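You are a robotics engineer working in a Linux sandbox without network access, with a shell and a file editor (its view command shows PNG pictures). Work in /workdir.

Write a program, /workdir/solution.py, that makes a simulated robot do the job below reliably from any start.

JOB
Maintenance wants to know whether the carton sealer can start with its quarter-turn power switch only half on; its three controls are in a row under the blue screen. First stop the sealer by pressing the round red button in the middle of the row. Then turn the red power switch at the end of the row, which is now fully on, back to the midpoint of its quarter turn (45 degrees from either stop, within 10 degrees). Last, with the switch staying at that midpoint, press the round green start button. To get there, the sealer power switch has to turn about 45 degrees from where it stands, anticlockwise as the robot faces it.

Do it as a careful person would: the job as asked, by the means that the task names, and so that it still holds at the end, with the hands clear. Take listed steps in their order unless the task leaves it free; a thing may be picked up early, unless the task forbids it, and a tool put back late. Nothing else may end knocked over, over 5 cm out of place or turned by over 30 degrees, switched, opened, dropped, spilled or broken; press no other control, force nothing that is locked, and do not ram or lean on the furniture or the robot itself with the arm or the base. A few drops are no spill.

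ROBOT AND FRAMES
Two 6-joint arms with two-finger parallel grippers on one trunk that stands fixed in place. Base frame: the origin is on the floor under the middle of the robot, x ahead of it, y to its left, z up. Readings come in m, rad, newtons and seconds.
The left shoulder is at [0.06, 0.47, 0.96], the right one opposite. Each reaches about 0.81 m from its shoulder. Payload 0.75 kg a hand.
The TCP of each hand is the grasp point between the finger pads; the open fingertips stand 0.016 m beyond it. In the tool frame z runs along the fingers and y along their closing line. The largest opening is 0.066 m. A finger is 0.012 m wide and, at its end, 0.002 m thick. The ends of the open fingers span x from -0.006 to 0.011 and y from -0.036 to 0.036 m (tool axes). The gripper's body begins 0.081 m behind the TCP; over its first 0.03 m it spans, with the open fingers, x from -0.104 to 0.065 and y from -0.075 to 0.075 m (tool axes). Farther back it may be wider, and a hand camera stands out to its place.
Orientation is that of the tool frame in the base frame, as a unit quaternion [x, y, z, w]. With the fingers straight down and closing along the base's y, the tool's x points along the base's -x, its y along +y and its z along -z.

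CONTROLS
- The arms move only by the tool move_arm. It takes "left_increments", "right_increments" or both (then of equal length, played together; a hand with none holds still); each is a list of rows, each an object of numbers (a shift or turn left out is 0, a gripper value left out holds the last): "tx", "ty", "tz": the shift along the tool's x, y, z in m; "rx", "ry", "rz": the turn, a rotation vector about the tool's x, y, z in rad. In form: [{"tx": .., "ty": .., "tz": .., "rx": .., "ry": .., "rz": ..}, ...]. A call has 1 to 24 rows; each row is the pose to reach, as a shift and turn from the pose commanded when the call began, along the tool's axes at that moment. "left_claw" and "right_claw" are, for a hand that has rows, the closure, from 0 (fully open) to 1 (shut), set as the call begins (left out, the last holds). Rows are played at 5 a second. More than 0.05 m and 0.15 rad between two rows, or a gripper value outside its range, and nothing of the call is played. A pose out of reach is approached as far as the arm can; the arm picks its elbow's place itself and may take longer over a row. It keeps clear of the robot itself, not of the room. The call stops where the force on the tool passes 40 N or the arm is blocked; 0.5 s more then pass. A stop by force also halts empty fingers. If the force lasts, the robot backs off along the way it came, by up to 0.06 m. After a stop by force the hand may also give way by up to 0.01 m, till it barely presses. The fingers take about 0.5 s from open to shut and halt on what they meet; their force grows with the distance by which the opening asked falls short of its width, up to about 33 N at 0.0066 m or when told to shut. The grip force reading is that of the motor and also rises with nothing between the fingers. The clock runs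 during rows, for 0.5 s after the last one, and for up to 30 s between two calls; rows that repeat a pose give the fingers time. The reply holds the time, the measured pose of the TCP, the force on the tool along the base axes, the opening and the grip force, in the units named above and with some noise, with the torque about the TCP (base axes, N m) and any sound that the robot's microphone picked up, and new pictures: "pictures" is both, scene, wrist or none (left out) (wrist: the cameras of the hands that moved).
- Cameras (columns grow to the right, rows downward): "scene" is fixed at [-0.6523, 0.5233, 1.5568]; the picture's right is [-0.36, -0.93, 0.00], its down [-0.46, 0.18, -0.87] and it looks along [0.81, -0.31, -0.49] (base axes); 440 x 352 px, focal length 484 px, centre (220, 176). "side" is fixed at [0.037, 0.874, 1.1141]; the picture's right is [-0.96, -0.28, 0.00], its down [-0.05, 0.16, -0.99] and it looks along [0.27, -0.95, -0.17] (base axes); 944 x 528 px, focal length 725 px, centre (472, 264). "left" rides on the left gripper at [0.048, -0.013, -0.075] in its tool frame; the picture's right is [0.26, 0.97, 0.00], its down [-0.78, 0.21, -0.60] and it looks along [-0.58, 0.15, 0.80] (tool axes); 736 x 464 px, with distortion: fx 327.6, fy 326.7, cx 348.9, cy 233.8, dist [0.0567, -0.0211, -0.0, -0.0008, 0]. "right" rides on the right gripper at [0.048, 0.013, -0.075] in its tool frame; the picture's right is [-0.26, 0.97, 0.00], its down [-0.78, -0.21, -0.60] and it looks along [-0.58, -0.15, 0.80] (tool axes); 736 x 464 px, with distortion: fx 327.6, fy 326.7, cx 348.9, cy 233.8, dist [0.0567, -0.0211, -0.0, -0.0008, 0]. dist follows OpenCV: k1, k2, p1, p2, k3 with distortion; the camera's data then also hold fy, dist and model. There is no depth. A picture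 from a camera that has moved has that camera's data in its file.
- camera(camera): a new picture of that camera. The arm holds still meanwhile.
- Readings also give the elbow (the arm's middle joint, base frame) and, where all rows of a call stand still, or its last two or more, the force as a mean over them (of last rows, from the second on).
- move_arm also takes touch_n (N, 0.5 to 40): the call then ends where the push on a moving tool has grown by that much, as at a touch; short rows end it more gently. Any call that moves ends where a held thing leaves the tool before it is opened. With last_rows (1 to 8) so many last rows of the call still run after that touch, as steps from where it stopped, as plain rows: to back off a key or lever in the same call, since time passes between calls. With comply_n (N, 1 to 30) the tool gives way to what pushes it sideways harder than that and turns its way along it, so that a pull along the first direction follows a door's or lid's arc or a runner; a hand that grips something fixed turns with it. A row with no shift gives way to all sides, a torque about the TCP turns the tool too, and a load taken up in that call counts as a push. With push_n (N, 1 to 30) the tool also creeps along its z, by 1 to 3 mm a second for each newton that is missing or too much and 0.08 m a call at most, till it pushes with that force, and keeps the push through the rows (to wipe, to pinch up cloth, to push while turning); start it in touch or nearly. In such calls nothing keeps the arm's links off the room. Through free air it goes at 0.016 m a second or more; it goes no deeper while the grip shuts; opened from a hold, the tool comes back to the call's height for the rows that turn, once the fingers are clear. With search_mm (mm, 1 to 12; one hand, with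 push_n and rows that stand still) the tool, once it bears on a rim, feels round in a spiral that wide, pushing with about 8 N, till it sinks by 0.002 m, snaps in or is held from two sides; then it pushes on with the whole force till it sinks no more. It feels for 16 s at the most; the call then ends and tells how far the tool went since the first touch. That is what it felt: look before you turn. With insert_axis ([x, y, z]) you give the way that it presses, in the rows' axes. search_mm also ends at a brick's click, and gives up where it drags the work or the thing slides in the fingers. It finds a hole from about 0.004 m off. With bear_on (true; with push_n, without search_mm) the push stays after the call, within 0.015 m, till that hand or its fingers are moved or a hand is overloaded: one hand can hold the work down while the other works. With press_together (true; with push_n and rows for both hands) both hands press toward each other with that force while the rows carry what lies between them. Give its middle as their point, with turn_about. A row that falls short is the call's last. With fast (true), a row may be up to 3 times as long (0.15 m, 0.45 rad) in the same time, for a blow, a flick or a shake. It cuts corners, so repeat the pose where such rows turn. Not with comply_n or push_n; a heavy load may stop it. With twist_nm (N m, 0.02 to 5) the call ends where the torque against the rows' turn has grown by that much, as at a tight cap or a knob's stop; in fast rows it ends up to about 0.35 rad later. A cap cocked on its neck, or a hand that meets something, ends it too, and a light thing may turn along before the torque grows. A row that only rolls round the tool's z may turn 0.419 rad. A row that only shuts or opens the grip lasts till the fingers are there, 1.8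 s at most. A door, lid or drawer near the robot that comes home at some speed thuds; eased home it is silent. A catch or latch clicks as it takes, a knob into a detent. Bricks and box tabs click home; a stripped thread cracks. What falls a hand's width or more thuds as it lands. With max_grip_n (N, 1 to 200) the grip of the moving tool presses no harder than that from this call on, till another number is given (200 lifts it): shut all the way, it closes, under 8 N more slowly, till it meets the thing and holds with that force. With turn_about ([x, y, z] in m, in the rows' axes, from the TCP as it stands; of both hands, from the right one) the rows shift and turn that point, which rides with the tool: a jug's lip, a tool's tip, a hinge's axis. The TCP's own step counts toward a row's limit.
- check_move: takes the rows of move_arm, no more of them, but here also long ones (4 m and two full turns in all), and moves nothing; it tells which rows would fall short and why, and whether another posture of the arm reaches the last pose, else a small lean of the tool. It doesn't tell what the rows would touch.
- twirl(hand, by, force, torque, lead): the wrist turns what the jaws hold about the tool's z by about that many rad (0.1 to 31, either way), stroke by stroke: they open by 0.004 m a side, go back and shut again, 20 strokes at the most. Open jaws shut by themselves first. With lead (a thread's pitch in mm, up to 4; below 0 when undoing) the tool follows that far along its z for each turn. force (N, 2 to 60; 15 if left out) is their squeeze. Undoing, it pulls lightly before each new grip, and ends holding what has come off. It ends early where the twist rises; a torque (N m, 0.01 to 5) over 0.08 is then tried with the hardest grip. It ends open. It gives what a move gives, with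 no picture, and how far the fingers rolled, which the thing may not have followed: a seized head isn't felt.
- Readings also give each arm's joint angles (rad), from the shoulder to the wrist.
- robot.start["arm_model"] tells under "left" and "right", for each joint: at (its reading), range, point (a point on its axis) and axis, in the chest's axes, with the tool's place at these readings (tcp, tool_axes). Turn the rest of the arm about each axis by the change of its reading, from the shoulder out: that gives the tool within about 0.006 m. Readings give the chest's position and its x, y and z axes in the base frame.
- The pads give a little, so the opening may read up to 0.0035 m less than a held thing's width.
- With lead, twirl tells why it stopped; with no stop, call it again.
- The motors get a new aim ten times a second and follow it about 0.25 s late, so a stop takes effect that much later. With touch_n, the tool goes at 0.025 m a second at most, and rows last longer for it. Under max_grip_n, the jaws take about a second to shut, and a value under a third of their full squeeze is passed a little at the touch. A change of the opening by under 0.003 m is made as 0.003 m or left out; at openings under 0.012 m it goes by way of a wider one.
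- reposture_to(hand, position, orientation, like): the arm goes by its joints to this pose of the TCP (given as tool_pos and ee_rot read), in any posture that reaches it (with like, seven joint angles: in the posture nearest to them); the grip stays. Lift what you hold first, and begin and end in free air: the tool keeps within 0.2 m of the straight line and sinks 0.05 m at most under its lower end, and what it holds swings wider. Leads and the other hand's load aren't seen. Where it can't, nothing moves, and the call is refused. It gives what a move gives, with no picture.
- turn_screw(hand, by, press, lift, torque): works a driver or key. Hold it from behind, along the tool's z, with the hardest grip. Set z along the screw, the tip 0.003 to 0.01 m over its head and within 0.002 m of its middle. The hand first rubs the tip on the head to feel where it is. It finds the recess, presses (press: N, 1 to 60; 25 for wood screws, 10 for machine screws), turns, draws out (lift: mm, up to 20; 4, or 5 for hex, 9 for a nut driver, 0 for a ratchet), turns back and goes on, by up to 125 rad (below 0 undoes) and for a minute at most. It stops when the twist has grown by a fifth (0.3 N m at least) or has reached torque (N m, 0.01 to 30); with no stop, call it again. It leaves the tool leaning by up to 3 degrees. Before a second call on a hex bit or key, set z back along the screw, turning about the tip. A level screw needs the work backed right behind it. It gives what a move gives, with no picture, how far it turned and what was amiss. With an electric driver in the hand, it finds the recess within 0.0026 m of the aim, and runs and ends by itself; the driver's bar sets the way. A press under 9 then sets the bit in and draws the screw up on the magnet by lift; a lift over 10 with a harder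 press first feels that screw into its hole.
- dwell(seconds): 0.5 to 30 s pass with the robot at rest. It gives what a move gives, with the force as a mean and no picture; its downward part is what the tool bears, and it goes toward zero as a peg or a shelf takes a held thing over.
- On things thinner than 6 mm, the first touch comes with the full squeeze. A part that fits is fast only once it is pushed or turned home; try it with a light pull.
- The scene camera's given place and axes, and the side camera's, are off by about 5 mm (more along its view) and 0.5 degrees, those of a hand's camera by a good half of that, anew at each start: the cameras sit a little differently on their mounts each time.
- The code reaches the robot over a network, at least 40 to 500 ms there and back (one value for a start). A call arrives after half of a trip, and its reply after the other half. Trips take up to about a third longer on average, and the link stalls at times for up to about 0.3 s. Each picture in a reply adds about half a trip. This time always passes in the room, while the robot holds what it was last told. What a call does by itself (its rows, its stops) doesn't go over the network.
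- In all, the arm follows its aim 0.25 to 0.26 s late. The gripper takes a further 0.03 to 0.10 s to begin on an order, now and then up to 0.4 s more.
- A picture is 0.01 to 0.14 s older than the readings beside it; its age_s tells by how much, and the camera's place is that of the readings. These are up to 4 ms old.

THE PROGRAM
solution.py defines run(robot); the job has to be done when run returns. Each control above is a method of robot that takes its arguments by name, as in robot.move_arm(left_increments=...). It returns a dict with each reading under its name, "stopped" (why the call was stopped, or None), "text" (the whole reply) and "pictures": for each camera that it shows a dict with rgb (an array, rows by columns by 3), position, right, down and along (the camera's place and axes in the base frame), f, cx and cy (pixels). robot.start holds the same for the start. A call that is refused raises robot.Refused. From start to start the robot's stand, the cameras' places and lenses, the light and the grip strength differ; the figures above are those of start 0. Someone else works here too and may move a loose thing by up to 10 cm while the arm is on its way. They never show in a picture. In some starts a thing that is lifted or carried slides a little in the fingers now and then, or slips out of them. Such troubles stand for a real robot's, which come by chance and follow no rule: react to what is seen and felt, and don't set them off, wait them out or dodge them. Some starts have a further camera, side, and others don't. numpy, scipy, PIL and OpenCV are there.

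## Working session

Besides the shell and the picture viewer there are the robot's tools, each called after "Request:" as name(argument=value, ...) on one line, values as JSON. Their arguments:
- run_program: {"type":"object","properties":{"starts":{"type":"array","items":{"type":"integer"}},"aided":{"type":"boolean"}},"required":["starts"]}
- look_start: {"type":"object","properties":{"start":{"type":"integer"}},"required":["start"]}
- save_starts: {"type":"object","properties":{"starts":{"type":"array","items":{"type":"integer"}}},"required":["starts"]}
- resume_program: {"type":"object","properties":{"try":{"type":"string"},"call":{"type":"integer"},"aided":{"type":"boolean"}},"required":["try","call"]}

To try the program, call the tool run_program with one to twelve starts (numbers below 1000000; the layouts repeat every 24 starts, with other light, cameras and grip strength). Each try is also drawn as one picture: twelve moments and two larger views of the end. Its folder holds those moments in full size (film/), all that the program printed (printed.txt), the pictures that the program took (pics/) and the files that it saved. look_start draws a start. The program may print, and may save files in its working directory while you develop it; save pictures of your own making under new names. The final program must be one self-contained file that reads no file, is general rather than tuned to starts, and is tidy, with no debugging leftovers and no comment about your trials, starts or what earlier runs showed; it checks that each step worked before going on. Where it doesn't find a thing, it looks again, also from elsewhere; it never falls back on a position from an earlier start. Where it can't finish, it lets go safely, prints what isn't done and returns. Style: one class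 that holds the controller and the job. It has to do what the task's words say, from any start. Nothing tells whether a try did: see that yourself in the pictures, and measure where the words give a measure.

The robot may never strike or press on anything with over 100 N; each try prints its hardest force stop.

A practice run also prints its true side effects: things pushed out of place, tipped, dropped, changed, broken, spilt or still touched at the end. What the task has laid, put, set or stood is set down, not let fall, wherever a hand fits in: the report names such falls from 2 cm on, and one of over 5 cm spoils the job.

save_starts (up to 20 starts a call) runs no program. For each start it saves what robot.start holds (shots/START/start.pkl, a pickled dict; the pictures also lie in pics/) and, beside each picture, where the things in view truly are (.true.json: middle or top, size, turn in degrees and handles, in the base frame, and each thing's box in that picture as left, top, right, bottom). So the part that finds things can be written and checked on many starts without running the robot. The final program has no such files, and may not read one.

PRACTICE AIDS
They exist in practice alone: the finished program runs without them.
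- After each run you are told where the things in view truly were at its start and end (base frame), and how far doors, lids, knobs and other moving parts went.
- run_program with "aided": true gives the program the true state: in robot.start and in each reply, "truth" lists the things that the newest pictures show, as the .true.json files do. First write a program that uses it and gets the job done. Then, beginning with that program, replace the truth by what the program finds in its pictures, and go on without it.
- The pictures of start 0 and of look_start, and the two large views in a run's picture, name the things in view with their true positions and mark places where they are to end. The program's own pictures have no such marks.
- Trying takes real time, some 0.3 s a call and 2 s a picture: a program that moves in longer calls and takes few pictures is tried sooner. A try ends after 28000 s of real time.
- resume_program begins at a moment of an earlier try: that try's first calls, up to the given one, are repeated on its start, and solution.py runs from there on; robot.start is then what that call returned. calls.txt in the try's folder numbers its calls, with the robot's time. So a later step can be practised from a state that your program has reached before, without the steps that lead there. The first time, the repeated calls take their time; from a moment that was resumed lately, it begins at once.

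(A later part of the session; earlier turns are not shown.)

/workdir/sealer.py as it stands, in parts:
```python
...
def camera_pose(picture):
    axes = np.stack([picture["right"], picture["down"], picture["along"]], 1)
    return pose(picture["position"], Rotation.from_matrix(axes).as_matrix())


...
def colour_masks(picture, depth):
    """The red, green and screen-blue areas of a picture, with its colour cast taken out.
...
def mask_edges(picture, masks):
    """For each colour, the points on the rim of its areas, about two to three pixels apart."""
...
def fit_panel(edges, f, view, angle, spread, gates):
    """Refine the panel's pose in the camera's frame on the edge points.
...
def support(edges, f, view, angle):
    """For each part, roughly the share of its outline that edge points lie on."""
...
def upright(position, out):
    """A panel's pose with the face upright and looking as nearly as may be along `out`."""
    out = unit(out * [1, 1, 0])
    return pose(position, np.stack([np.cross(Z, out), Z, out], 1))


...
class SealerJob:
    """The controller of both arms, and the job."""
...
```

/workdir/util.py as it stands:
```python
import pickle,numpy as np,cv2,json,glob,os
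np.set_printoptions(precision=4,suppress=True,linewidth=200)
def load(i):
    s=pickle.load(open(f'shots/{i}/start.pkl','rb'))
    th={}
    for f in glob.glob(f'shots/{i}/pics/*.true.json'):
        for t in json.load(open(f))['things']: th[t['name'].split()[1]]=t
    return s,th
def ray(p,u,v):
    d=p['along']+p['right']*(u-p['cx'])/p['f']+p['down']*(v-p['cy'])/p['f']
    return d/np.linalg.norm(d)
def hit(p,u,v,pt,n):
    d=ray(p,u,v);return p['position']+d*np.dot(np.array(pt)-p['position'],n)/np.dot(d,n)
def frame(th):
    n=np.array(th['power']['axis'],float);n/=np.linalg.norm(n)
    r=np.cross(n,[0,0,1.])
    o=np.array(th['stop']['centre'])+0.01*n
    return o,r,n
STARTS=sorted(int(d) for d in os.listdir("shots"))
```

View /workdir/z.png

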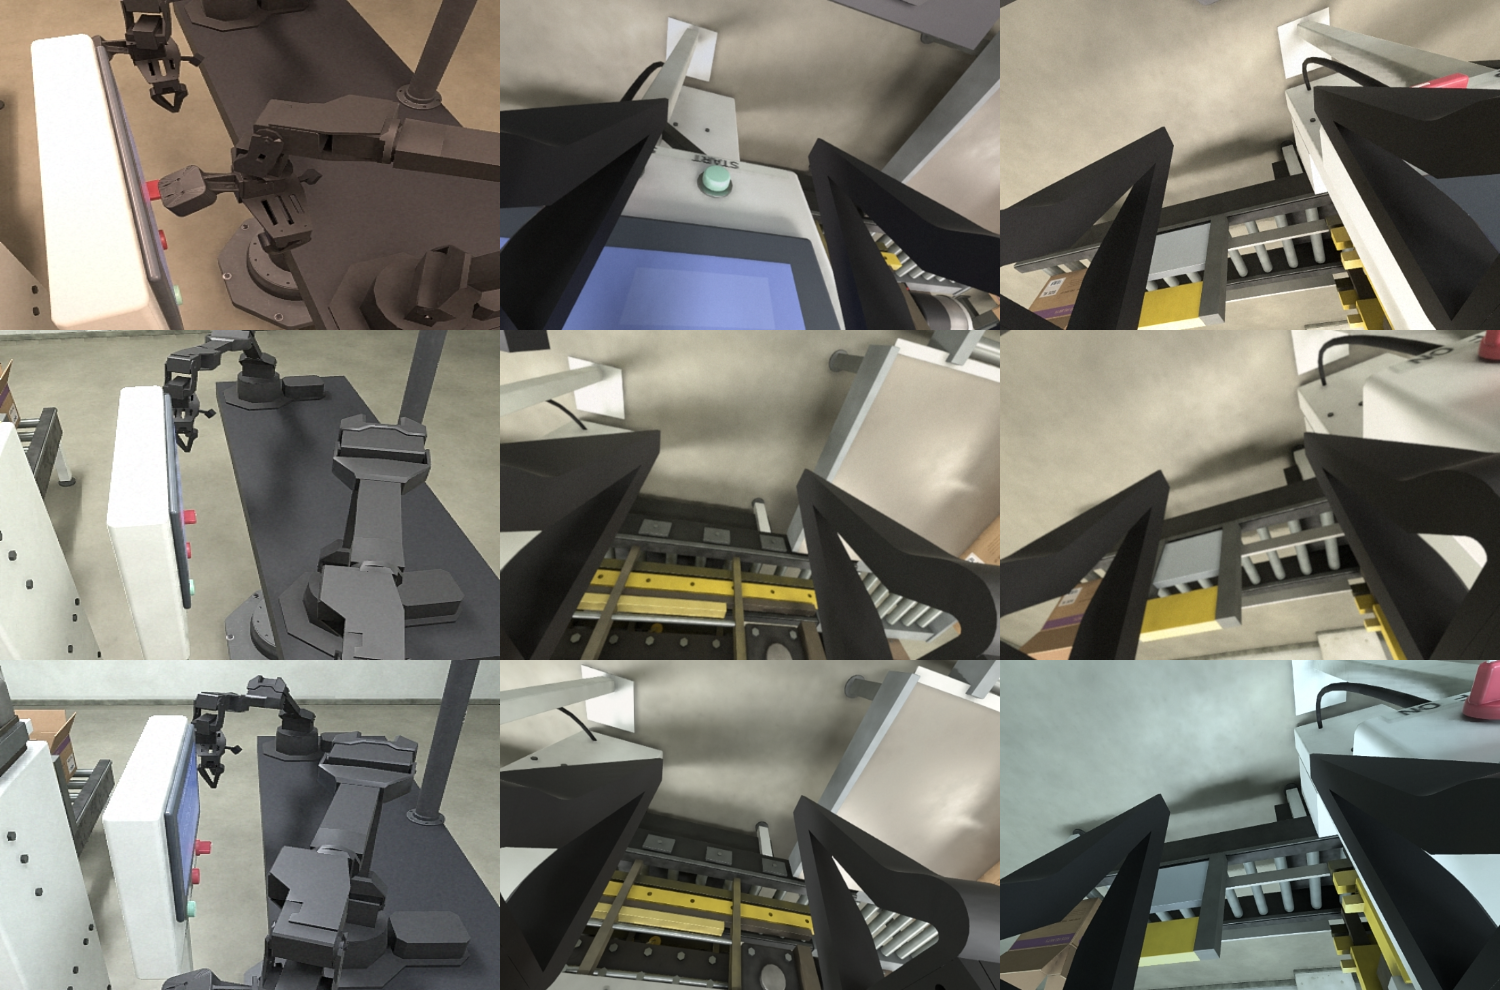

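```bash
cd /workdir; cat > t_dbg3.py <<'E'
from util import load,frame
import sealer as S,numpy as np,pickle
from numpy.linalg import inv,norm
rows=pickle.load(open('loc.pkl','rb'))
for i,c,d,cos,e,*_ in rows:
    if c in('scene','side') and cos<.13 and d==1:
        s,th=load(i);o,r,n=frame(th);p=s['pictures'][c]
        view=inv(S.camera_pose(p))@S.upright(o,-n)
        out=[]
        for d in (1,.55):
            m=S.colour_masks(p,d);ed=S.mask_edges(p,m)
            v=S.fit_panel(ed,p['f'],view,0,(0.05,)*3+(0.01,.2,.01),(12,12,8,8,5,5,3,3,2))
            out+=[[round(float(x),2) for x in S.support(ed,p['f'],v,0).values()],int(1000*norm((S.camera_pose(p)@v)[:3,3]-o))]
        print(i,c,round(cos,3),'dz',round(p['position'][2]-o[2],2),'dist',round(norm(p['position']-o),2),out,None if e is None else int(norm(e[1])))
E
python3 t_dbg3.py
```

```text
12 side 0.057 dz 0.46 dist 0.7 [[0.94, 0.74, 0.42, 0.86], 9, [0.95, 0.5, 0.39, 0.87], 7] 8
20 side 0.119 dz 0.27 dist 0.85 [[0.66, 0.81, 0.93, 0.82], 8, [0.75, 0.81, 0.93, 0.82], 8] 8
29 side 0.129 dz 0.24 dist 0.87 [[0.51, 0.87, 0.87, 0.79], 6, [0.45, 0.89, 0.87, 0.79], 4] 6
40 side 0.057 dz 0.27 dist 0.84 [[0.72, 0.86, 0.91, 0.85], 8, [0.75, 0.86, 0.9, 0.86], 9] 8
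41 side 0.09 dz 0.4 dist 1.01 [[0.89, 0.89, 0.91, 0.85], 8, [0.52, 0.89, 0.91, 0.85], 7] 8
42 side 0.121 dz 0.53 dist 1.09 [[0.71, 0.9, 0.91, 0.87], 10, [0.51, 0.9, 0.9, 0.87], 13] 5
44 scene 0.063 dz 0.82 dist 1.09 [[0.85, 0.28, 0.77, 0.58], 20, [0.67, 0.59, 0.23, 0.61], 9] 12
47 scene 0.059 dz 0.62 dist 0.75 [[0.7, 0.62, 0.3, 0.23], 7, [0.52, 0.45, 0.12, 0.9], 43] 19
50 scene 0.092 dz 0.7 dist 0.85 [[0.92, 0.88, 0.81, 0.82], 6, [0.95, 0.88, 0.81, 0.82], 8] 6
59 scene 0.124 dz 0.56 dist 0.74 [[0.9, 0.92, 0.91, 0.88], 9, [0.44, 0.94, 0.93, 0.89], 10] 9
74 scene 0.104 dz 0.99 dist 1.13 [[0.88, 0.89, 0.84, 0.8], 11, [0.23, 0.74, 0.75, 0.53], 85] 11
77 side 0.095 dz 0.39 dist 0.74 [[0.91, 0.92, 0.93, 0.67], 5, [0.72, 0.9, 0.8, 0.72], 5] 5
79 side 0.068 dz 0.38 dist 1.02 [[0.9, 0.85, 0.94, 0.79], 3, [0.36, 0.86, 0.95, 0.81], 4] 3
83 side 0.129 dz 0.3 dist 0.85 [[0.9, 0.93, 0.99, 0.82], 3, [0.87, 0.93, 0.99, 0.84], 3] 3
89 side 0.115 dz 0.36 dist 0.67 [[0.79, 0.84, 0.91, 0.93], 7, [0.32, 0.5, 0.93, 0.92], 6] 7
92 scene 0.085 dz 1.01 dist 1.24 [[0.91, 0.84, 0.83, 0.77], 9, [0.74, 0.31, 0.71, 0.79], 8] 9
93 scene 0.059 dz 0.48 dist 0.71 [[0.9, 0.21, 0.76, 0.65], 8, [0.88, 0.23, 0.66, 0.72], 11] 8
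94 side 0.057 dz 0.4 dist 0.73 [[0.98, 0.74, 0.58, 0.87], 8, [0.84, 0.78, 0.6, 0.87], 7] 8
99 scene 0.034 dz 0.67 dist 0.76 [[0.62, 0.26, 0.81, 0.0], 8, [0.74, 0.2, 0.81, 0.0], 4] None
100 side 0.082 dz 0.31 dist 0.67 [[0.54, 0.87, 0.93, 0.87], 5, [0.3, 0.89, 0.95, 0.88], 5] 5
105 side 0.03 dz 0.33 dist 0.68 [[0.58, 0.18, 0.68, 0.66], 2, [0.55, 0.18, 0.67, 0.65], 3] None
110 scene 0.065 dz 0.53 dist 0.79 [[0.64, 0.91, 0.97, 0.65], 7, [0.61, 0.86, 0.58, 1.0], 48] 7
111 scene 0.032 dz 0.53 dist 0.99 [[0.72, 0.66, 0.64, 0.46], 20, [0.56, 0.64, 0.28, 0.58], 9] 26
112 side 0.06 dz 0.5 dist 0.81 [[0.85, 0.85, 0.63, 0.78], 6, [0.83, 0.77, 0.63, 0.79], 7] 6
113 side 0.091 dz 0.55 dist 1.04 [[0.96, 0.9, 0.89, 0.75], 6, [0.83, 0.9, 0.89, 0.78], 6] 6
116 side 0.126 dz 0.23 dist 0.84 [[0.82, 0.96, 1.0, 0.91], 2, [0.84, 0.94, 1.0, 0.9], 1] 2
119 side 0.125 dz 0.27 dist 0.85 [[0.71, 0.93, 1.0, 0.63], 9, [0.88, 0.93, 1.0, 0.63], 8] 9
124 side 0.056 dz 0.27 dist 0.66 [[0.52, 0.95, 0.91, 0.84], 3, [0.39, 0.93, 0.91, 0.85], 3] 3
128 side 0.012 dz 0.24 dist 0.7 [[0.9, 0.29, 0.64, 0.0], 11, [0.97, 0.44, 0.29, 0.02], 5] None
134 side 0.121 dz 0.38 dist 1.07 [[0.8, 0.88, 0.94, 0.57], 11, [0.89, 0.89, 0.94, 0.76], 10] 15
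161 side 0.086 dz 0.31 dist 0.65 [[0.51, 0.91, 0.93, 0.91], 6, [0.3, 0.91, 0.93, 0.92], 6] 6
162 side 0.028 dz 0.4 dist 0.73 [[0.41, 0.69, 0.29, 0.5], 9, [0.53, 0.69, 0.32, 0.43], 11] None
164 scene 0.094 dz 0.53 dist 0.73 [[0.96, 0.88, 0.89, 0.84], 10, [0.86, 0.88, 0.89, 0.86], 9] 11
165 scene 0.091 dz 0.68 dist 1.07 [[0.81, 0.89, 0.87, 0.78], 14, [0.97, 0.89, 0.87, 0.65], 15] 15
167 scene 0.048 dz 0.63 dist 0.83 [[0.68, 0.63, 0.27, 0.36], 4, [0.24, 0.62, 0.25, 0.41], 6] 17
169 scene 0.099 dz 0.65 dist 1.01 [[0.9, 0.33, 0.79, 0.67], 7, [0.87, 0.88, 0.88, 0.82], 9] 57
171 side 0.059 dz 0.28 dist 0.67 [[0.48, 0.84, 0.51, 0.85], 4, [0.48, 0.23, 0.66, 0.84], 3] 6
178 scene 0.023 dz 0.72 dist 1.01 [[0.22, 0.68, 0.38, 0.61], 13, [0.31, 0.65, 0.26, 0.58], 55] None
184 scene 0.056 dz 0.69 dist 0.8 [[0.77, 0.82, 0.58, 0.64], 11, [0.89, 0.82, 0.58, 0.71], 13] 32
194 scene 0.088 dz 0.52 dist 0.73 [[0.97, 0.92, 0.88, 0.85], 13, [1.0, 0.92, 0.88, 0.85], 13] 13
195 side 0.044 dz 0.43 dist 0.68 [[0.85, 0.7, 0.45, 0.7], 7, [0.94, 0.18, 0.77, 0.0], 2] 5
454790 side 0.035 dz 0.24 dist 0.85 [[0.89, 0.56, 0.55, 0.73], 16, [0.68, 0.58, 0.49, 0.72], 19] None
```

```bash
cd /workdir; cp sealer.py sealer_v10.py; cp sealer.py solution.py; awk 'length>120' solution.py; python3 -m pyflakes solution.py 2>&1 | head; diff sealer_v9.py sealer.py
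```

```text
python3.13: No module named pyflakes
3c3
< The fixed cameras find the control panel. From then on the working hand is steered by its own
---
> All cameras together find the control panel. From then on the working hand is steered by its own
149a150,151
>     warmth = np.median((image[::4, ::4, 0] + 1) / (image[::4, ::4, 1] + 1))
>     image[..., 0] *= np.clip(warmth, 0.88, 1.12) / warmth
284c286
<     """The panel in a fixed camera's picture as (merit, pose in the base frame), or None.
---
>     """The panel, wherever it is in a picture, as (merit, pose in the base frame), or None.
287c289,290
<     the screen on blue are fitted, and the one with most of its outlines seen is kept.
---
>     the screen on blue are fitted, and the one with most of its outlines seen is kept. A view along
>     the face tells little about the distance, so it counts for less or not at all.
292c295
<         centres, sizes = blobs(masks[colour], 0.08 * f)
---
>         centres, sizes = blobs(masks[colour], 0.12 * f)
318,322c321,323
<     for blue, panel in sorted(guesses, key=lambda guess: -guess[0])[:6]:
<         if blue < 3:
<             break
<         view = fit_panel(edges, f, inv(camera) @ panel, 0, (0.05,) * 3 + (0.01, 0.2, 0.01),
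<                          (12, 12, 8, 8, 5, 5, 3, 3, 2))
---
>     likely = [panel for blue, panel in sorted(guesses, key=lambda guess: -guess[0])[:6] if blue >= 3]
>     for panel, gates in itertools.product(likely, ((12, 12, 8, 8, 5, 5, 3, 3, 2), (4, 4, 3, 3, 2))):
>         view = fit_panel(edges, f, inv(camera) @ panel, 0, (0.05,) * 3 + (0.01, 0.2, 0.01), gates)
325c326,327
<         if controls[1] > 0.4 and seen["screen"] > (0.05 if controls[0] > 0.4 else 0.2):
---
>         squareness = -unit(view[:3, 3]) @ view[:3, 2]
>         if controls[1] > 0.4 and seen["screen"] > (0.05 if controls[0] > 0.4 else 0.2) and squareness > 0.035:
327c329,330
<             found.append((sum(controls) + 3 * seen["screen"], upright(panel[:3, 3], panel[:3, 2])))
---
>             merit = (sum(controls) + 3 * seen["screen"]) * min(1, 0.3 + 4 * squareness)
>             found.append((merit, upright(panel[:3, 3], panel[:3, 2])))
746,747c749,750
<         """Find the panel with the fixed cameras; lift the hands out of their view if need be."""
<         pictures = {name: picture for name, picture in self.robot.start["pictures"].items() if name not in HANDS}
---
>         """Find the panel where most cameras agree; if none shows it, lift the hands and look again."""
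>         pictures = self.robot.start["pictures"]
749,759c752,761
<         for attempt in range(4):
<             for depth in COLOUR_DEPTHS:
<                 found = {name: entry for name, picture in pictures.items()
<                          if (entry := find_panel(picture, depth, shoulders))}
<                 if found:
<                     best = max(found.values(), key=lambda entry: entry[0])[1]
<                     weights = [(merit * pictures[name]["f"]) ** 2 * (norm((panel - best)[:3, 3]) < 0.04)
<                                for name, (merit, panel) in found.items()]
<                     mean = np.average([panel for _, panel in found.values()], axis=0, weights=weights)
<                     self.panel = upright(mean[:3, 3], mean[:3, 2])
<                     return
---
>         for attempt in range(5):
>             found = [(depth * (entry[0] * picture["f"] * (0.7 if name in HANDS else 1)) ** 2, entry[1])
>                      for (name, picture), depth in itertools.product(pictures.items(), COLOUR_DEPTHS)
>                      if (entry := find_panel(picture, depth, shoulders))]
>             if found:
>                 weights, panels = map(np.array, zip(*found))
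>                 agree = norm(panels[:, None, :3, 3] - panels[None, :, :3, 3], axis=2) < 0.03
>                 mean = np.average(panels, axis=0, weights=weights * agree[np.argmax(agree @ weights)])
>                 self.panel = upright(mean[:3, 3], mean[:3, 2])
>                 return
```

Request:
run_program(starts=[454790,105,162,95,128,178,181,153,99,169])

```text
start 454790: the program ran to its end; ended at 137 s after 103 calls; force stops 0; side effects: none; picture: runs/039_start454790/film.png
truly, at the start (base frame, m): sealer stop button middle [0.409, 0.065, 0.885], slid to -0.0 (shut 0.0, open 0.004); sealer power switch middle [0.405, -0.042, 0.885], turned to 90.0 degrees (shut 0.0, open 90.0); sealer start button middle [0.409, 0.168, 0.885], slid to -0.0 (shut 0.0, open 0.004)
truly, at the end (base frame, m): sealer stop button middle [0.409, 0.065, 0.885], slid to -0.0 (shut 0.0, open 0.004); sealer power switch middle [0.405, -0.042, 0.885], turned to 44.4 degrees (shut 0.0, open 90.0); sealer start button middle [0.409, 0.168, 0.885], slid to -0.0 (shut 0.0, open 0.004)
truly, parts that move: sealer stop button slides from 0 (shut) to 4 (open) mm: -0 at the start, -0 to 4 on the way, -0 at the end; sealer power switch turns from 0 (shut) to 90 (open) degrees: 90 at the start, 44.4 to 90 on the way, 44.4 at the end; sealer start button slides from 0 (shut) to 4 (open) mm: -0 at the start, -0 to 4 on the way, -0 at the end
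The stop button clicked.
The switch stands 45.5 degrees back from fully on.
The start button clicked.
The switch stands 45.5 degrees back from fully on.
Done: sealer stopped, power switch half on, START pressed.

start 105: the program ran to its end; ended at 129 s after 95 calls; force stops 0; side effects: none; picture: runs/039_start105/film.png
truly, at the start (base frame, m): sealer stop button middle [0.359, 0.265, 0.885], slid to -0.0 (shut 0.0, open 0.004); sealer power switch middle [0.355, 0.158, 0.885], turned to 90.0 degrees (shut 0.0, open 90.0); sealer start button middle [0.359, 0.368, 0.885], slid to -0.0 (shut 0.0, open 0.004)
truly, at the end (base frame, m): sealer stop button middle [0.359, 0.265, 0.885], slid to -0.0 (shut 0.0, open 0.004); sealer power switch middle [0.355, 0.158, 0.885], turned to 45.3 degrees (shut 0.0, open 90.0); sealer start button middle [0.359, 0.368, 0.885], slid to -0.0 (shut 0.0, open 0.004)
truly, parts that move: sealer stop button slides from 0 (shut) to 4 (open) mm: -0 at the start, -0 to 4 on the way, -0 at the end; sealer power switch turns from 0 (shut) to 90 (open) degrees: 90 at the start, 45.3 to 90 on the way, 45.3 at the end; sealer start button slides from 0 (shut) to 4 (open) mm: -0 at the start, -0 to 4 on the way, -0 at the end
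The stop button clicked.
The switch stands 44.7 degrees back from fully on.
The start button clicked.
The switch stands 44.6 degrees back from fully on.
Done: sealer stopped, power switch half on, START pressed.

start 162: the program ran to its end; ended at 121 s after 96 calls; force stops 0; side effects: none; picture: runs/039_start162/film.png
truly, at the start (base frame, m): sealer stop button middle [0.409, 0.065, 0.885], slid to -0.0 (shut 0.0, open 0.004); sealer power switch middle [0.405, -0.042, 0.885], turned to 90.0 degrees (shut 0.0, open 90.0); sealer start button middle [0.409, 0.168, 0.885], slid to -0.0 (shut 0.0, open 0.004)
truly, at the end (base frame, m): sealer stop button middle [0.409, 0.065, 0.885], slid to -0.0 (shut 0.0, open 0.004); sealer power switch middle [0.405, -0.042, 0.885], turned to 45.7 degrees (shut 0.0, open 90.0); sealer start button middle [0.409, 0.168, 0.885], slid to -0.0 (shut 0.0, open 0.004)
truly, parts that move: sealer stop button slides from 0 (shut) to 4 (open) mm: -0 at the start, -0 to 4 on the way, -0 at the end; sealer power switch turns from 0 (shut) to 90 (open) degrees: 90 at the start, 45.7 to 90 on the way, 45.7 at the end; sealer start button slides from 0 (shut) to 4 (open) mm: -0 at the start, -0 to 4 on the way, -0 at the end
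The stop button clicked.
The switch stands 44.3 degrees back from fully on.
The start button clicked.
The switch stands 44.7 degrees back from fully on.
Done: sealer stopped, power switch half on, START pressed.

start 95: the program ran to its end; ended at 140 s after 93 calls; force stops 0; side effects: none; picture: runs/039_start95/film.png
truly, at the start (base frame, m): sealer stop button middle [0.477, -0.031, 0.885], slid to -0.0 (shut 0.0, open 0.004); sealer power switch middle [0.398, -0.104, 0.885], turned to 90.0 degrees (shut 0.0, open 90.0); sealer start button middle [0.549, 0.042, 0.885], slid to -0.0 (shut 0.0, open 0.004)
truly, at the end (base frame, m): sealer stop button middle [0.477, -0.031, 0.885], slid to -0.0 (shut 0.0, open 0.004); sealer power switch middle [0.398, -0.104, 0.885], turned to 44.8 degrees (shut 0.0, open 90.0); sealer start button middle [0.549, 0.042, 0.885], slid to -0.0 (shut 0.0, open 0.004)
truly, parts that move: sealer stop button slides from 0 (shut) to 4 (open) mm: -0 at the start, -0 to 4 on the way, -0 at the end; sealer power switch turns from 0 (shut) to 90 (open) degrees: 90 at the start, 44.8 to 90 on the way, 44.8 at the end; sealer start button slides from 0 (shut) to 4 (open) mm: -0 at the start, -0 to 4 on the way, -0 at the end
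The stop button clicked.
The switch stands 45.0 degrees back from fully on.
The start button clicked.
The switch stands 45.0 degrees back from fully on.
Done: sealer stopped, power switch half on, START pressed.

start 128: the program ran to its end; ended at 113 s after 99 calls; force stops 0; side effects: none; picture: runs/039_start128/film.png
truly, at the start (base frame, m): sealer stop button middle [0.409, 0.065, 0.885], slid to -0.0 (shut 0.0, open 0.004); sealer power switch middle [0.405, -0.042, 0.885], turned to 90.0 degrees (shut 0.0, open 90.0); sealer start button middle [0.409, 0.168, 0.885], slid to -0.0 (shut 0.0, open 0.004)
truly, at the end (base frame, m): sealer stop button middle [0.409, 0.065, 0.885], slid to -0.0 (shut 0.0, open 0.004); sealer power switch middle [0.405, -0.042, 0.885], turned to 45.0 degrees (shut 0.0, open 90.0); sealer start button middle [0.409, 0.168, 0.885], slid to -0.0 (shut 0.0, open 0.004)
truly, parts that move: sealer stop button slides from 0 (shut) to 4 (open) mm: -0 at the start, -0 to 4 on the way, -0 at the end; sealer power switch turns from 0 (shut) to 90 (open) degrees: 90 at the start, 45 to 90 on the way, 45 at the end; sealer start button slides from 0 (shut) to 4 (open) mm: -0 at the start, -0 to 4 on the way, -0 at the end
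The stop button clicked.
The switch stands 44.1 degrees back from fully on.
The start button clicked.
The switch stands 44.8 degrees back from fully on.
Done: sealer stopped, power switch half on, START pressed.

start 178: the program ran to its end; ended at 128 s after 95 calls; force stops 0; side effects: none; picture: runs/039_start178/film.png
truly, at the start (base frame, m): sealer stop button middle [0.309, 0.315, 0.885], slid to -0.0 (shut 0.0, open 0.004); sealer power switch middle [0.305, 0.208, 0.885], turned to 90.0 degrees (shut 0.0, open 90.0); sealer start button middle [0.309, 0.418, 0.885], slid to -0.0 (shut 0.0, open 0.004)
truly, at the end (base frame, m): sealer stop button middle [0.309, 0.315, 0.885], slid to -0.0 (shut 0.0, open 0.004); sealer power switch middle [0.305, 0.208, 0.885], turned to 45.0 degrees (shut 0.0, open 90.0); sealer start button middle [0.309, 0.418, 0.885], slid to -0.0 (shut 0.0, open 0.004)
truly, parts that move: sealer stop button slides from 0 (shut) to 4 (open) mm: -0 at the start, -0 to 4 on the way, -0 at the end; sealer power switch turns from 0 (shut) to 90 (open) degrees: 90 at the start, 45 to 90 on the way, 45 at the end; sealer start button slides from 0 (shut) to 4 (open) mm: -0 at the start, -0 to 4 on the way, -0 at the end
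The stop button clicked.
The switch stands 45.3 degrees back from fully on.
The start button clicked.
The switch stands 45.1 degrees back from fully on.
Done: sealer stopped, power switch half on, START pressed.

start 181: the program ran to its end; ended at 117 s after 95 calls; force stops 0; side effects: none; picture: runs/039_start181/film.png
truly, at the start (base frame, m): sealer stop button middle [0.309, 0.315, 0.885], slid to -0.0 (shut 0.0, open 0.004); sealer power switch middle [0.305, 0.208, 0.885], turned to 90.0 degrees (shut 0.0, open 90.0); sealer start button middle [0.309, 0.418, 0.885], slid to -0.0 (shut 0.0, open 0.004)
truly, at the end (base frame, m): sealer stop button middle [0.309, 0.315, 0.885], slid to -0.0 (shut 0.0, open 0.004); sealer power switch middle [0.305, 0.208, 0.885], turned to 44.8 degrees (shut 0.0, open 90.0); sealer start button middle [0.309, 0.418, 0.885], slid to -0.0 (shut 0.0, open 0.004)
truly, parts that move: sealer stop button slides from 0 (shut) to 4 (open) mm: -0 at the start, -0 to 4 on the way, -0 at the end; sealer power switch turns from 0 (shut) to 90 (open) degrees: 90 at the start, 44.8 to 90 on the way, 44.8 at the end; sealer start button slides from 0 (shut) to 4 (open) mm: -0 at the start, -0 to 4 on the way, -0 at the end
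The stop button clicked.
The switch stands 45.2 degrees back from fully on.
The start button clicked.
The switch stands 45.3 degrees back from fully on.
Done: sealer stopped, power switch half on, START pressed.

start 153: the program ran to its end; ended at 112 s after 94 calls; force stops 0; side effects: none; picture: runs/039_start153/film.png
truly, at the start (base frame, m): sealer stop button middle [0.359, 0.265, 0.885], slid to -0.0 (shut 0.0, open 0.004); sealer power switch middle [0.355, 0.158, 0.885], turned to 90.0 degrees (shut 0.0, open 90.0); sealer start button middle [0.359, 0.368, 0.885], slid to -0.0 (shut 0.0, open 0.004)
truly, at the end (base frame, m): sealer stop button middle [0.359, 0.265, 0.885], slid to -0.0 (shut 0.0, open 0.004); sealer power switch middle [0.355, 0.158, 0.885], turned to 45.4 degrees (shut 0.0, open 90.0); sealer start button middle [0.359, 0.368, 0.885], slid to -0.0 (shut 0.0, open 0.004)
truly, parts that move: sealer stop button slides from 0 (shut) to 4 (open) mm: -0 at the start, -0 to 4 on the way, -0 at the end; sealer power switch turns from 0 (shut) to 90 (open) degrees: 90 at the start, 45.4 to 90 on the way, 45.4 at the end; sealer start button slides from 0 (shut) to 4 (open) mm: -0 at the start, -0 to 4 on the way, -0 at the end
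The stop button clicked.
The switch stands 44.3 degrees back from fully on.
The start button clicked.
The switch stands 44.3 degrees back from fully on.
Done: sealer stopped, power switch half on, START pressed.

start 99: the program ran to its end; ended at 121 s after 97 calls; force stops 0; side effects: none; picture: runs/039_start99/film.png
truly, at the start (base frame, m): sealer stop button middle [0.359, 0.265, 0.885], slid to -0.0 (shut 0.0, open 0.004); sealer power switch middle [0.355, 0.158, 0.885], turned to 90.0 degrees (shut 0.0, open 90.0); sealer start button middle [0.359, 0.368, 0.885], slid to -0.0 (shut 0.0, open 0.004)
truly, at the end (base frame, m): sealer stop button middle [0.359, 0.265, 0.885], slid to -0.0 (shut 0.0, open 0.004); sealer power switch middle [0.355, 0.158, 0.885], turned to 45.4 degrees (shut 0.0, open 90.0); sealer start button middle [0.359, 0.368, 0.885], slid to -0.0 (shut 0.0, open 0.004)
truly, parts that move: sealer stop button slides from 0 (shut) to 4 (open) mm: -0 at the start, -0 to 4 on the way, -0 at the end; sealer power switch turns from 0 (shut) to 90 (open) degrees: 90 at the start, 45.4 to 90 on the way, 45.4 at the end; sealer start button slides from 0 (shut) to 4 (open) mm: -0 at the start, -0 to 4 on the way, -0 at the end
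The stop button clicked.
The switch stands 44.8 degrees back from fully on.
The start button clicked.
The switch stands 44.7 degrees back from fully on.
Done: sealer stopped, power switch half on, START pressed.

start 169: the program ran to its end; ended at 126 s after 94 calls; force stops 0; side effects: none; picture: runs/039_start169/film.png
truly, at the start (base frame, m): sealer stop button middle [0.309, 0.315, 0.885], slid to -0.0 (shut 0.0, open 0.004); sealer power switch middle [0.305, 0.208, 0.885], turned to 90.0 degrees (shut 0.0, open 90.0); sealer start button middle [0.309, 0.418, 0.885], slid to -0.0 (shut 0.0, open 0.004)
truly, at the end (base frame, m): sealer stop button middle [0.309, 0.315, 0.885], slid to -0.0 (shut 0.0, open 0.004); sealer power switch middle [0.305, 0.208, 0.885], turned to 45.3 degrees (shut 0.0, open 90.0); sealer start button middle [0.309, 0.418, 0.885], slid to -0.0 (shut 0.0, open 0.004)
truly, parts that move: sealer stop button slides from 0 (shut) to 4 (open) mm: -0 at the start, -0 to 4 on the way, -0 at the end; sealer power switch turns from 0 (shut) to 90 (open) degrees: 90 at the start, 45.3 to 90 on the way, 45.3 at the end; sealer start button slides from 0 (shut) to 4 (open) mm: -0 at the start, -0 to 4 on the way, -0 at the end
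The stop button clicked.
The switch stands 44.7 degrees back from fully on.
The start button clicked.
The switch stands 44.7 degrees back from fully on.
Done: sealer stopped, power switch half on, START pressed.
```

Request:
run_program(starts=[271828,314159,161803,141421,577215,693147,866025,707106,223606,915965,120205,466920])

```text
start 271828: the program ran to its end; ended at 119 s after 94 calls; force stops 0; side effects: none; picture: runs/040_start271828/film.png
truly, at the start (base frame, m): sealer stop button middle [0.309, 0.315, 0.885], slid to -0.0 (shut 0.0, open 0.004); sealer power switch middle [0.305, 0.208, 0.885], turned to 90.0 degrees (shut 0.0, open 90.0); sealer start button middle [0.309, 0.418, 0.885], slid to -0.0 (shut 0.0, open 0.004)
truly, at the end (base frame, m): sealer stop button middle [0.309, 0.315, 0.885], slid to -0.0 (shut 0.0, open 0.004); sealer power switch middle [0.305, 0.208, 0.885], turned to 46.6 degrees (shut 0.0, open 90.0); sealer start button middle [0.309, 0.418, 0.885], slid to -0.0 (shut 0.0, open 0.004)
truly, parts that move: sealer stop button slides from 0 (shut) to 4 (open) mm: -0 at the start, -0 to 4 on the way, -0 at the end; sealer power switch turns from 0 (shut) to 90 (open) degrees: 90 at the start, 46.6 to 90 on the way, 46.6 at the end; sealer start button slides from 0 (shut) to 4 (open) mm: -0 at the start, -0 to 4 on the way, -0 at the end
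The stop button clicked.
The switch stands 43.3 degrees back from fully on.
The start button clicked.
The switch stands 43.4 degrees back from fully on.
Done: sealer stopped, power switch half on, START pressed.

start 314159: the program ran to its end; ended at 108 s after 90 calls; force stops 0; side effects: none; picture: runs/040_start314159/film.png
truly, at the start (base frame, m): sealer stop button middle [0.477, -0.031, 0.885], slid to -0.0 (shut 0.0, open 0.004); sealer power switch middle [0.398, -0.104, 0.885], turned to 90.0 degrees (shut 0.0, open 90.0); sealer start button middle [0.549, 0.041, 0.885], slid to -0.0 (shut 0.0, open 0.004)
truly, at the end (base frame, m): sealer stop button middle [0.477, -0.031, 0.885], slid to -0.0 (shut 0.0, open 0.004); sealer power switch middle [0.398, -0.104, 0.885], turned to 44.7 degrees (shut 0.0, open 90.0); sealer start button middle [0.549, 0.041, 0.885], slid to -0.0 (shut 0.0, open 0.004)
truly, parts that move: sealer stop button slides from 0 (shut) to 4 (open) mm: -0 at the start, -0 to 4 on the way, -0 at the end; sealer power switch turns from 0 (shut) to 90 (open) degrees: 90 at the start, 44.7 to 90 on the way, 44.7 at the end; sealer start button slides from 0 (shut) to 4 (open) mm: -0 at the start, -0 to 4 on the way, -0 at the end
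The stop button clicked.
The switch stands 45.2 degrees back from fully on.
The start button clicked.
The switch stands 45.2 degrees back from fully on.
Done: sealer stopped, power switch half on, START pressed.

start 161803: the program ran to its end; ended at 112 s after 98 calls; force stops 0; side effects: none; picture: runs/040_start161803/film.png
truly, at the start (base frame, m): sealer stop button middle [0.409, 0.065, 0.885], slid to -0.0 (shut 0.0, open 0.004); sealer power switch middle [0.405, -0.042, 0.885], turned to 90.0 degrees (shut 0.0, open 90.0); sealer start button middle [0.409, 0.168, 0.885], slid to -0.0 (shut 0.0, open 0.004)
truly, at the end (base frame, m): sealer stop button middle [0.409, 0.065, 0.885], slid to -0.0 (shut 0.0, open 0.004); sealer power switch middle [0.405, -0.042, 0.885], turned to 44.8 degrees (shut 0.0, open 90.0); sealer start button middle [0.409, 0.168, 0.885], slid to -0.0 (shut 0.0, open 0.004)
truly, parts that move: sealer stop button slides from 0 (shut) to 4 (open) mm: -0 at the start, -0 to 4 on the way, -0 at the end; sealer power switch turns from 0 (shut) to 90 (open) degrees: 90 at the start, 44.8 to 90 on the way, 44.8 at the end; sealer start button slides from 0 (shut) to 4 (open) mm: -0 at the start, -0 to 4 on the way, -0 at the end
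The stop button clicked.
The switch stands 45.2 degrees back from fully on.
The start button clicked.
The switch stands 45.2 degrees back from fully on.
Done: sealer stopped, power switch half on, START pressed.

start 141421: the program ran to its end; ended at 142 s after 90 calls; force stops 0; side effects: none; picture: runs/040_start141421/film.png
truly, at the start (base frame, m): sealer stop button middle [0.309, 0.315, 0.885], slid to -0.0 (shut 0.0, open 0.004); sealer power switch middle [0.305, 0.208, 0.885], turned to 90.0 degrees (shut 0.0, open 90.0); sealer start button middle [0.309, 0.418, 0.885], slid to -0.0 (shut 0.0, open 0.004)
truly, at the end (base frame, m): sealer stop button middle [0.309, 0.315, 0.885], slid to -0.0 (shut 0.0, open 0.004); sealer power switch middle [0.305, 0.208, 0.885], turned to 44.5 degrees (shut 0.0, open 90.0); sealer start button middle [0.309, 0.418, 0.885], slid to -0.0 (shut 0.0, open 0.004)
truly, parts that move: sealer stop button slides from 0 (shut) to 4 (open) mm: -0 at the start, -0 to 4 on the way, -0 at the end; sealer power switch turns from 0 (shut) to 90 (open) degrees: 90 at the start, 44.5 to 90 on the way, 44.5 at the end; sealer start button slides from 0 (shut) to 4 (open) mm: -0 at the start, -0 to 4 on the way, -0 at the end
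The stop button clicked.
The switch stands 45.2 degrees back from fully on.
The start button clicked.
The switch stands 45.6 degrees back from fully on.
Done: sealer stopped, power switch half on, START pressed.

start 577215: the program ran to its end; ended at 117 s after 93 calls; force stops 0; side effects: none; picture: runs/040_start577215/film.png
truly, at the start (base frame, m): sealer stop button middle [0.309, 0.315, 0.885], slid to -0.0 (shut 0.0, open 0.004); sealer power switch middle [0.305, 0.208, 0.885], turned to 90.0 degrees (shut 0.0, open 90.0); sealer start button middle [0.309, 0.418, 0.885], slid to -0.0 (shut 0.0, open 0.004)
truly, at the end (base frame, m): sealer stop button middle [0.309, 0.315, 0.885], slid to -0.0 (shut 0.0, open 0.004); sealer power switch middle [0.305, 0.208, 0.885], turned to 45.3 degrees (shut 0.0, open 90.0); sealer start button middle [0.309, 0.418, 0.885], slid to -0.0 (shut 0.0, open 0.004)
truly, parts that move: sealer stop button slides from 0 (shut) to 4 (open) mm: -0 at the start, -0 to 4 on the way, -0 at the end; sealer power switch turns from 0 (shut) to 90 (open) degrees: 90 at the start, 45.3 to 90 on the way, 45.3 at the end; sealer start button slides from 0 (shut) to 4 (open) mm: -0 at the start, -0 to 4 on the way, -0 at the end
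The stop button clicked.
The switch stands 44.6 degrees back from fully on.
The start button clicked.
The switch stands 44.3 degrees back from fully on.
Done: sealer stopped, power switch half on, START pressed.

start 693147: the program ran to its end; ended at 140 s after 92 calls; force stops 0; side effects: none; picture: runs/040_start693147/film.png
truly, at the start (base frame, m): sealer stop button middle [0.359, 0.265, 0.885], slid to -0.0 (shut 0.0, open 0.004); sealer power switch middle [0.355, 0.158, 0.885], turned to 90.0 degrees (shut 0.0, open 90.0); sealer start button middle [0.359, 0.368, 0.885], slid to -0.0 (shut 0.0, open 0.004)
truly, at the end (base frame, m): sealer stop button middle [0.359, 0.265, 0.885], slid to -0.0 (shut 0.0, open 0.004); sealer power switch middle [0.355, 0.158, 0.885], turned to 45.5 degrees (shut 0.0, open 90.0); sealer start button middle [0.359, 0.368, 0.885], slid to -0.0 (shut 0.0, open 0.004)
truly, parts that move: sealer stop button slides from 0 (shut) to 4 (open) mm: -0 at the start, -0 to 4 on the way, -0 at the end; sealer power switch turns from 0 (shut) to 90 (open) degrees: 90 at the start, 45.5 to 90 on the way, 45.5 at the end; sealer start button slides from 0 (shut) to 4 (open) mm: -0 at the start, -0 to 4 on the way, -0 at the end
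The stop button clicked.
The switch stands 44.5 degrees back from fully on.
The start button clicked.
The switch stands 44.5 degrees back from fully on.
Done: sealer stopped, power switch half on, START pressed.

start 866025: the program ran to its end; ended at 121 s after 93 calls; force stops 0; side effects: none; picture: runs/040_start866025/film.png
truly, at the start (base frame, m): sealer stop button middle [0.359, 0.265, 0.885], slid to -0.0 (shut 0.0, open 0.004); sealer power switch middle [0.355, 0.158, 0.885], turned to 90.0 degrees (shut 0.0, open 90.0); sealer start button middle [0.359, 0.368, 0.885], slid to -0.0 (shut 0.0, open 0.004)
truly, at the end (base frame, m): sealer stop button middle [0.359, 0.265, 0.885], slid to -0.0 (shut 0.0, open 0.004); sealer power switch middle [0.355, 0.158, 0.885], turned to 45.4 degrees (shut 0.0, open 90.0); sealer start button middle [0.359, 0.368, 0.885], slid to -0.0 (shut 0.0, open 0.004)
truly, parts that move: sealer stop button slides from 0 (shut) to 4 (open) mm: -0 at the start, -0 to 4 on the way, -0 at the end; sealer power switch turns from 0 (shut) to 90 (open) degrees: 90 at the start, 45.4 to 90 on the way, 45.4 at the end; sealer start button slides from 0 (shut) to 4 (open) mm: -0 at the start, -0 to 4 on the way, -0 at the end
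The stop button clicked.
The switch stands 44.8 degrees back from fully on.
The start button clicked.
The switch stands 44.9 degrees back from fully on.
Done: sealer stopped, power switch half on, START pressed.

start 707106: the program ran to its end; ended at 116 s after 98 calls; force stops 0; side effects: none; picture: runs/040_start707106/film.png
truly, at the start (base frame, m): sealer stop button middle [0.409, 0.065, 0.885], slid to -0.0 (shut 0.0, open 0.004); sealer power switch middle [0.405, -0.042, 0.885], turned to 90.0 degrees (shut 0.0, open 90.0); sealer start button middle [0.409, 0.168, 0.885], slid to -0.0 (shut 0.0, open 0.004)
truly, at the end (base frame, m): sealer stop button middle [0.409, 0.065, 0.885], slid to -0.0 (shut 0.0, open 0.004); sealer power switch middle [0.405, -0.042, 0.885], turned to 45.4 degrees (shut 0.0, open 90.0); sealer start button middle [0.409, 0.168, 0.885], slid to -0.0 (shut 0.0, open 0.004)
truly, parts that move: sealer stop button slides from 0 (shut) to 4 (open) mm: -0 at the start, -0 to 4 on the way, -0 at the end; sealer power switch turns from 0 (shut) to 90 (open) degrees: 90 at the start, 45.4 to 90 on the way, 45.4 at the end; sealer start button slides from 0 (shut) to 4 (open) mm: -0 at the start, -0 to 4 on the way, -0 at the end
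The stop button clicked.
The switch stands 44.3 degrees back from fully on.
The start button clicked.
The switch stands 44.6 degrees back from fully on.
Done: sealer stopped, power switch half on, START pressed.

start 223606: the program ran to its end; ended at 139 s after 98 calls; force stops 0; side effects: none; picture: runs/040_start223606/film.png
truly, at the start (base frame, m): sealer stop button middle [0.409, 0.065, 0.885], slid to -0.0 (shut 0.0, open 0.004); sealer power switch middle [0.405, -0.042, 0.885], turned to 90.0 degrees (shut 0.0, open 90.0); sealer start button middle [0.409, 0.168, 0.885], slid to -0.0 (shut 0.0, open 0.004)
truly, at the end (base frame, m): sealer stop button middle [0.409, 0.065, 0.885], slid to -0.0 (shut 0.0, open 0.004); sealer power switch middle [0.405, -0.042, 0.885], turned to 44.2 degrees (shut 0.0, open 90.0); sealer start button middle [0.409, 0.168, 0.885], slid to -0.0 (shut 0.0, open 0.004)
truly, parts that move: sealer stop button slides from 0 (shut) to 4 (open) mm: -0 at the start, -0 to 4 on the way, -0 at the end; sealer power switch turns from 0 (shut) to 90 (open) degrees: 90 at the start, 44.2 to 90 on the way, 44.2 at the end; sealer start button slides from 0 (shut) to 4 (open) mm: -0 at the start, -0 to 4 on the way, -0 at the end
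The stop button clicked.
The switch stands 45.8 degrees back from fully on.
The start button clicked.
The switch stands 46.0 degrees back from fully on.
Done: sealer stopped, power switch half on, START pressed.

start 915965: the program ran to its end; ended at 120 s after 101 calls; force stops 0; side effects: none; picture: runs/040_start915965/film.png
truly, at the start (base frame, m): sealer stop button middle [0.409, 0.065, 0.885], slid to -0.0 (shut 0.0, open 0.004); sealer power switch middle [0.405, -0.042, 0.885], turned to 90.0 degrees (shut 0.0, open 90.0); sealer start button middle [0.409, 0.168, 0.885], slid to -0.0 (shut 0.0, open 0.004)
truly, at the end (base frame, m): sealer stop button middle [0.409, 0.065, 0.885], slid to -0.0 (shut 0.0, open 0.004); sealer power switch middle [0.405, -0.042, 0.885], turned to 45.7 degrees (shut 0.0, open 90.0); sealer start button middle [0.409, 0.168, 0.885], slid to -0.0 (shut 0.0, open 0.004)
truly, parts that move: sealer stop button slides from 0 (shut) to 4 (open) mm: -0 at the start, -0 to 4 on the way, -0 at the end; sealer power switch turns from 0 (shut) to 90 (open) degrees: 90 at the start, 45.7 to 90 on the way, 45.7 at the end; sealer start button slides from 0 (shut) to 4 (open) mm: -0 at the start, -0 to 4 on the way, -0 at the end
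The stop button clicked.
The switch stands 44.4 degrees back from fully on.
The start button clicked.
The switch stands 44.6 degrees back from fully on.
Done: sealer stopped, power switch half on, START pressed.

start 120205: the program ran to its end; ended at 107 s after 92 calls; force stops 0; side effects: none; picture: runs/040_start120205/film.png
truly, at the start (base frame, m): sealer stop button middle [0.309, 0.315, 0.885], slid to -0.0 (shut 0.0, open 0.004); sealer power switch middle [0.305, 0.208, 0.885], turned to 90.0 degrees (shut 0.0, open 90.0); sealer start button middle [0.309, 0.418, 0.885], slid to -0.0 (shut 0.0, open 0.004)
truly, at the end (base frame, m): sealer stop button middle [0.309, 0.315, 0.885], slid to -0.0 (shut 0.0, open 0.004); sealer power switch middle [0.305, 0.208, 0.885], turned to 44.5 degrees (shut 0.0, open 90.0); sealer start button middle [0.309, 0.418, 0.885], slid to -0.0 (shut 0.0, open 0.004)
truly, parts that move: sealer stop button slides from 0 (shut) to 4 (open) mm: -0 at the start, -0 to 4 on the way, -0 at the end; sealer power switch turns from 0 (shut) to 90 (open) degrees: 90 at the start, 44.5 to 90 on the way, 44.5 at the end; sealer start button slides from 0 (shut) to 4 (open) mm: -0 at the start, -0 to 4 on the way, -0 at the end
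The stop button clicked.
The switch stands 45.3 degrees back from fully on.
The start button clicked.
The switch stands 45.4 degrees back from fully on.
Done: sealer stopped, power switch half on, START pressed.

start 466920: the program ran to its end; ended at 125 s after 92 calls; force stops 0; side effects: none; picture: runs/040_start466920/film.png
truly, at the start (base frame, m): sealer stop button middle [0.359, 0.265, 0.885], slid to -0.0 (shut 0.0, open 0.004); sealer power switch middle [0.355, 0.158, 0.885], turned to 90.0 degrees (shut 0.0, open 90.0); sealer start button middle [0.359, 0.368, 0.885], slid to -0.0 (shut 0.0, open 0.004)
truly, at the end (base frame, m): sealer stop button middle [0.359, 0.265, 0.885], slid to -0.0 (shut 0.0, open 0.004); sealer power switch middle [0.355, 0.158, 0.885], turned to 43.7 degrees (shut 0.0, open 90.0); sealer start button middle [0.359, 0.368, 0.885], slid to -0.0 (shut 0.0, open 0.004)
truly, parts that move: sealer stop button slides from 0 (shut) to 4 (open) mm: -0 at the start, -0 to 4 on the way, -0 at the end; sealer power switch turns from 0 (shut) to 90 (open) degrees: 90 at the start, 43.7 to 90 on the way, 43.7 at the end; sealer start button slides from 0 (shut) to 4 (open) mm: -0 at the start, -0 to 4 on the way, -0 at the end
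The stop button clicked.
The switch stands 46.1 degrees back from fully on.
The start button clicked.
The switch stands 46.1 degrees back from fully on.
Done: sealer stopped, power switch half on, START pressed.
```

View /workdir/runs/040_start466920/film.png

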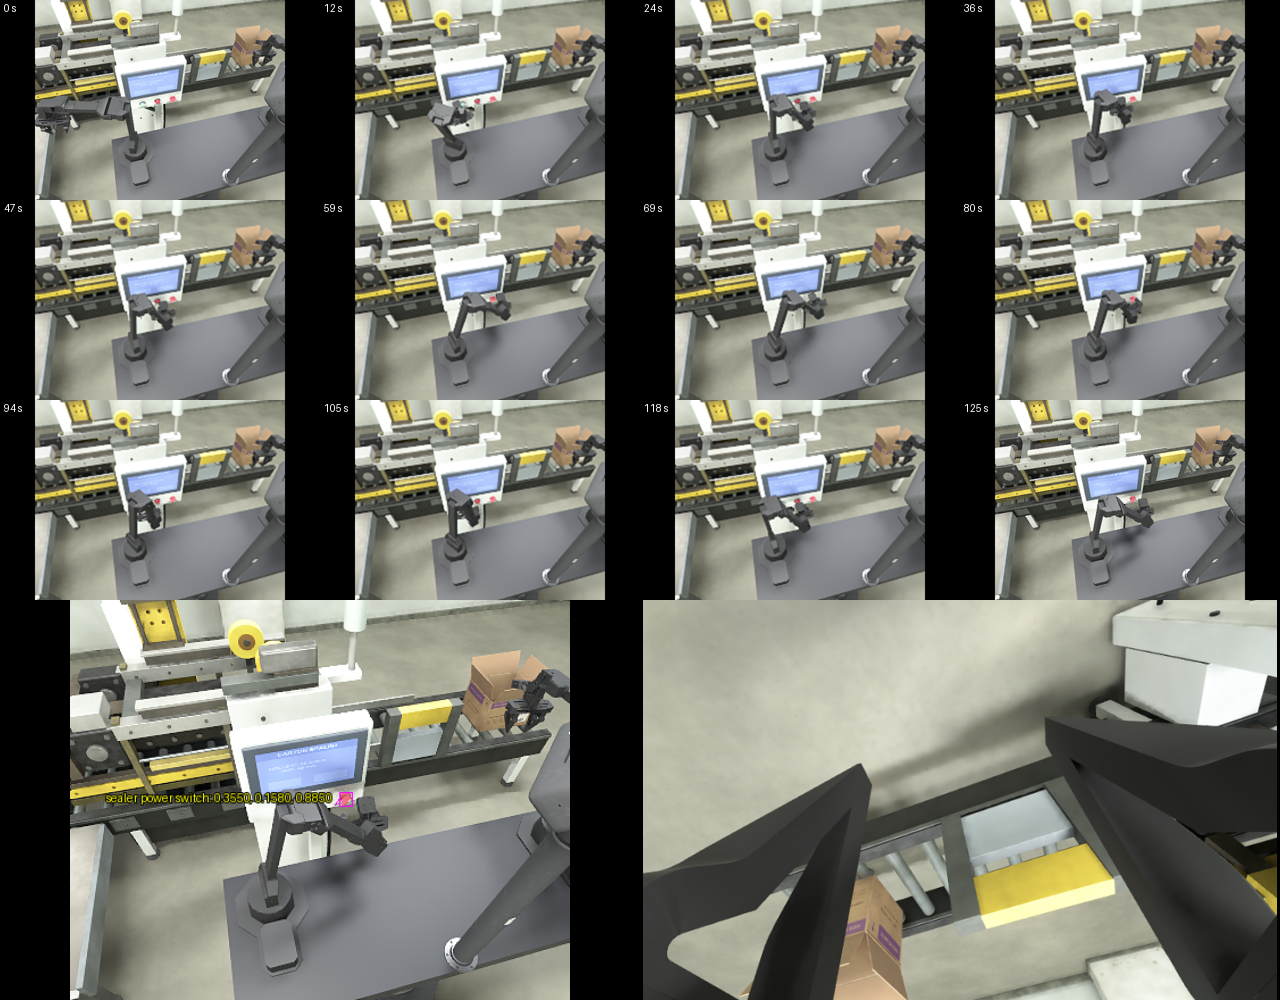

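```bash
cd /workdir; cat sealer.py > solution.py; cat >> solution.py <<'E'


def run(robot):
    robot.start["pictures"].pop("side", None)
    job = SealerJob(robot)
    job.run()
    print("panel", None if job.panel is None else job.panel[:3, 3].round(3), job.offset.round(3))
E
```

```text
(no output)
```

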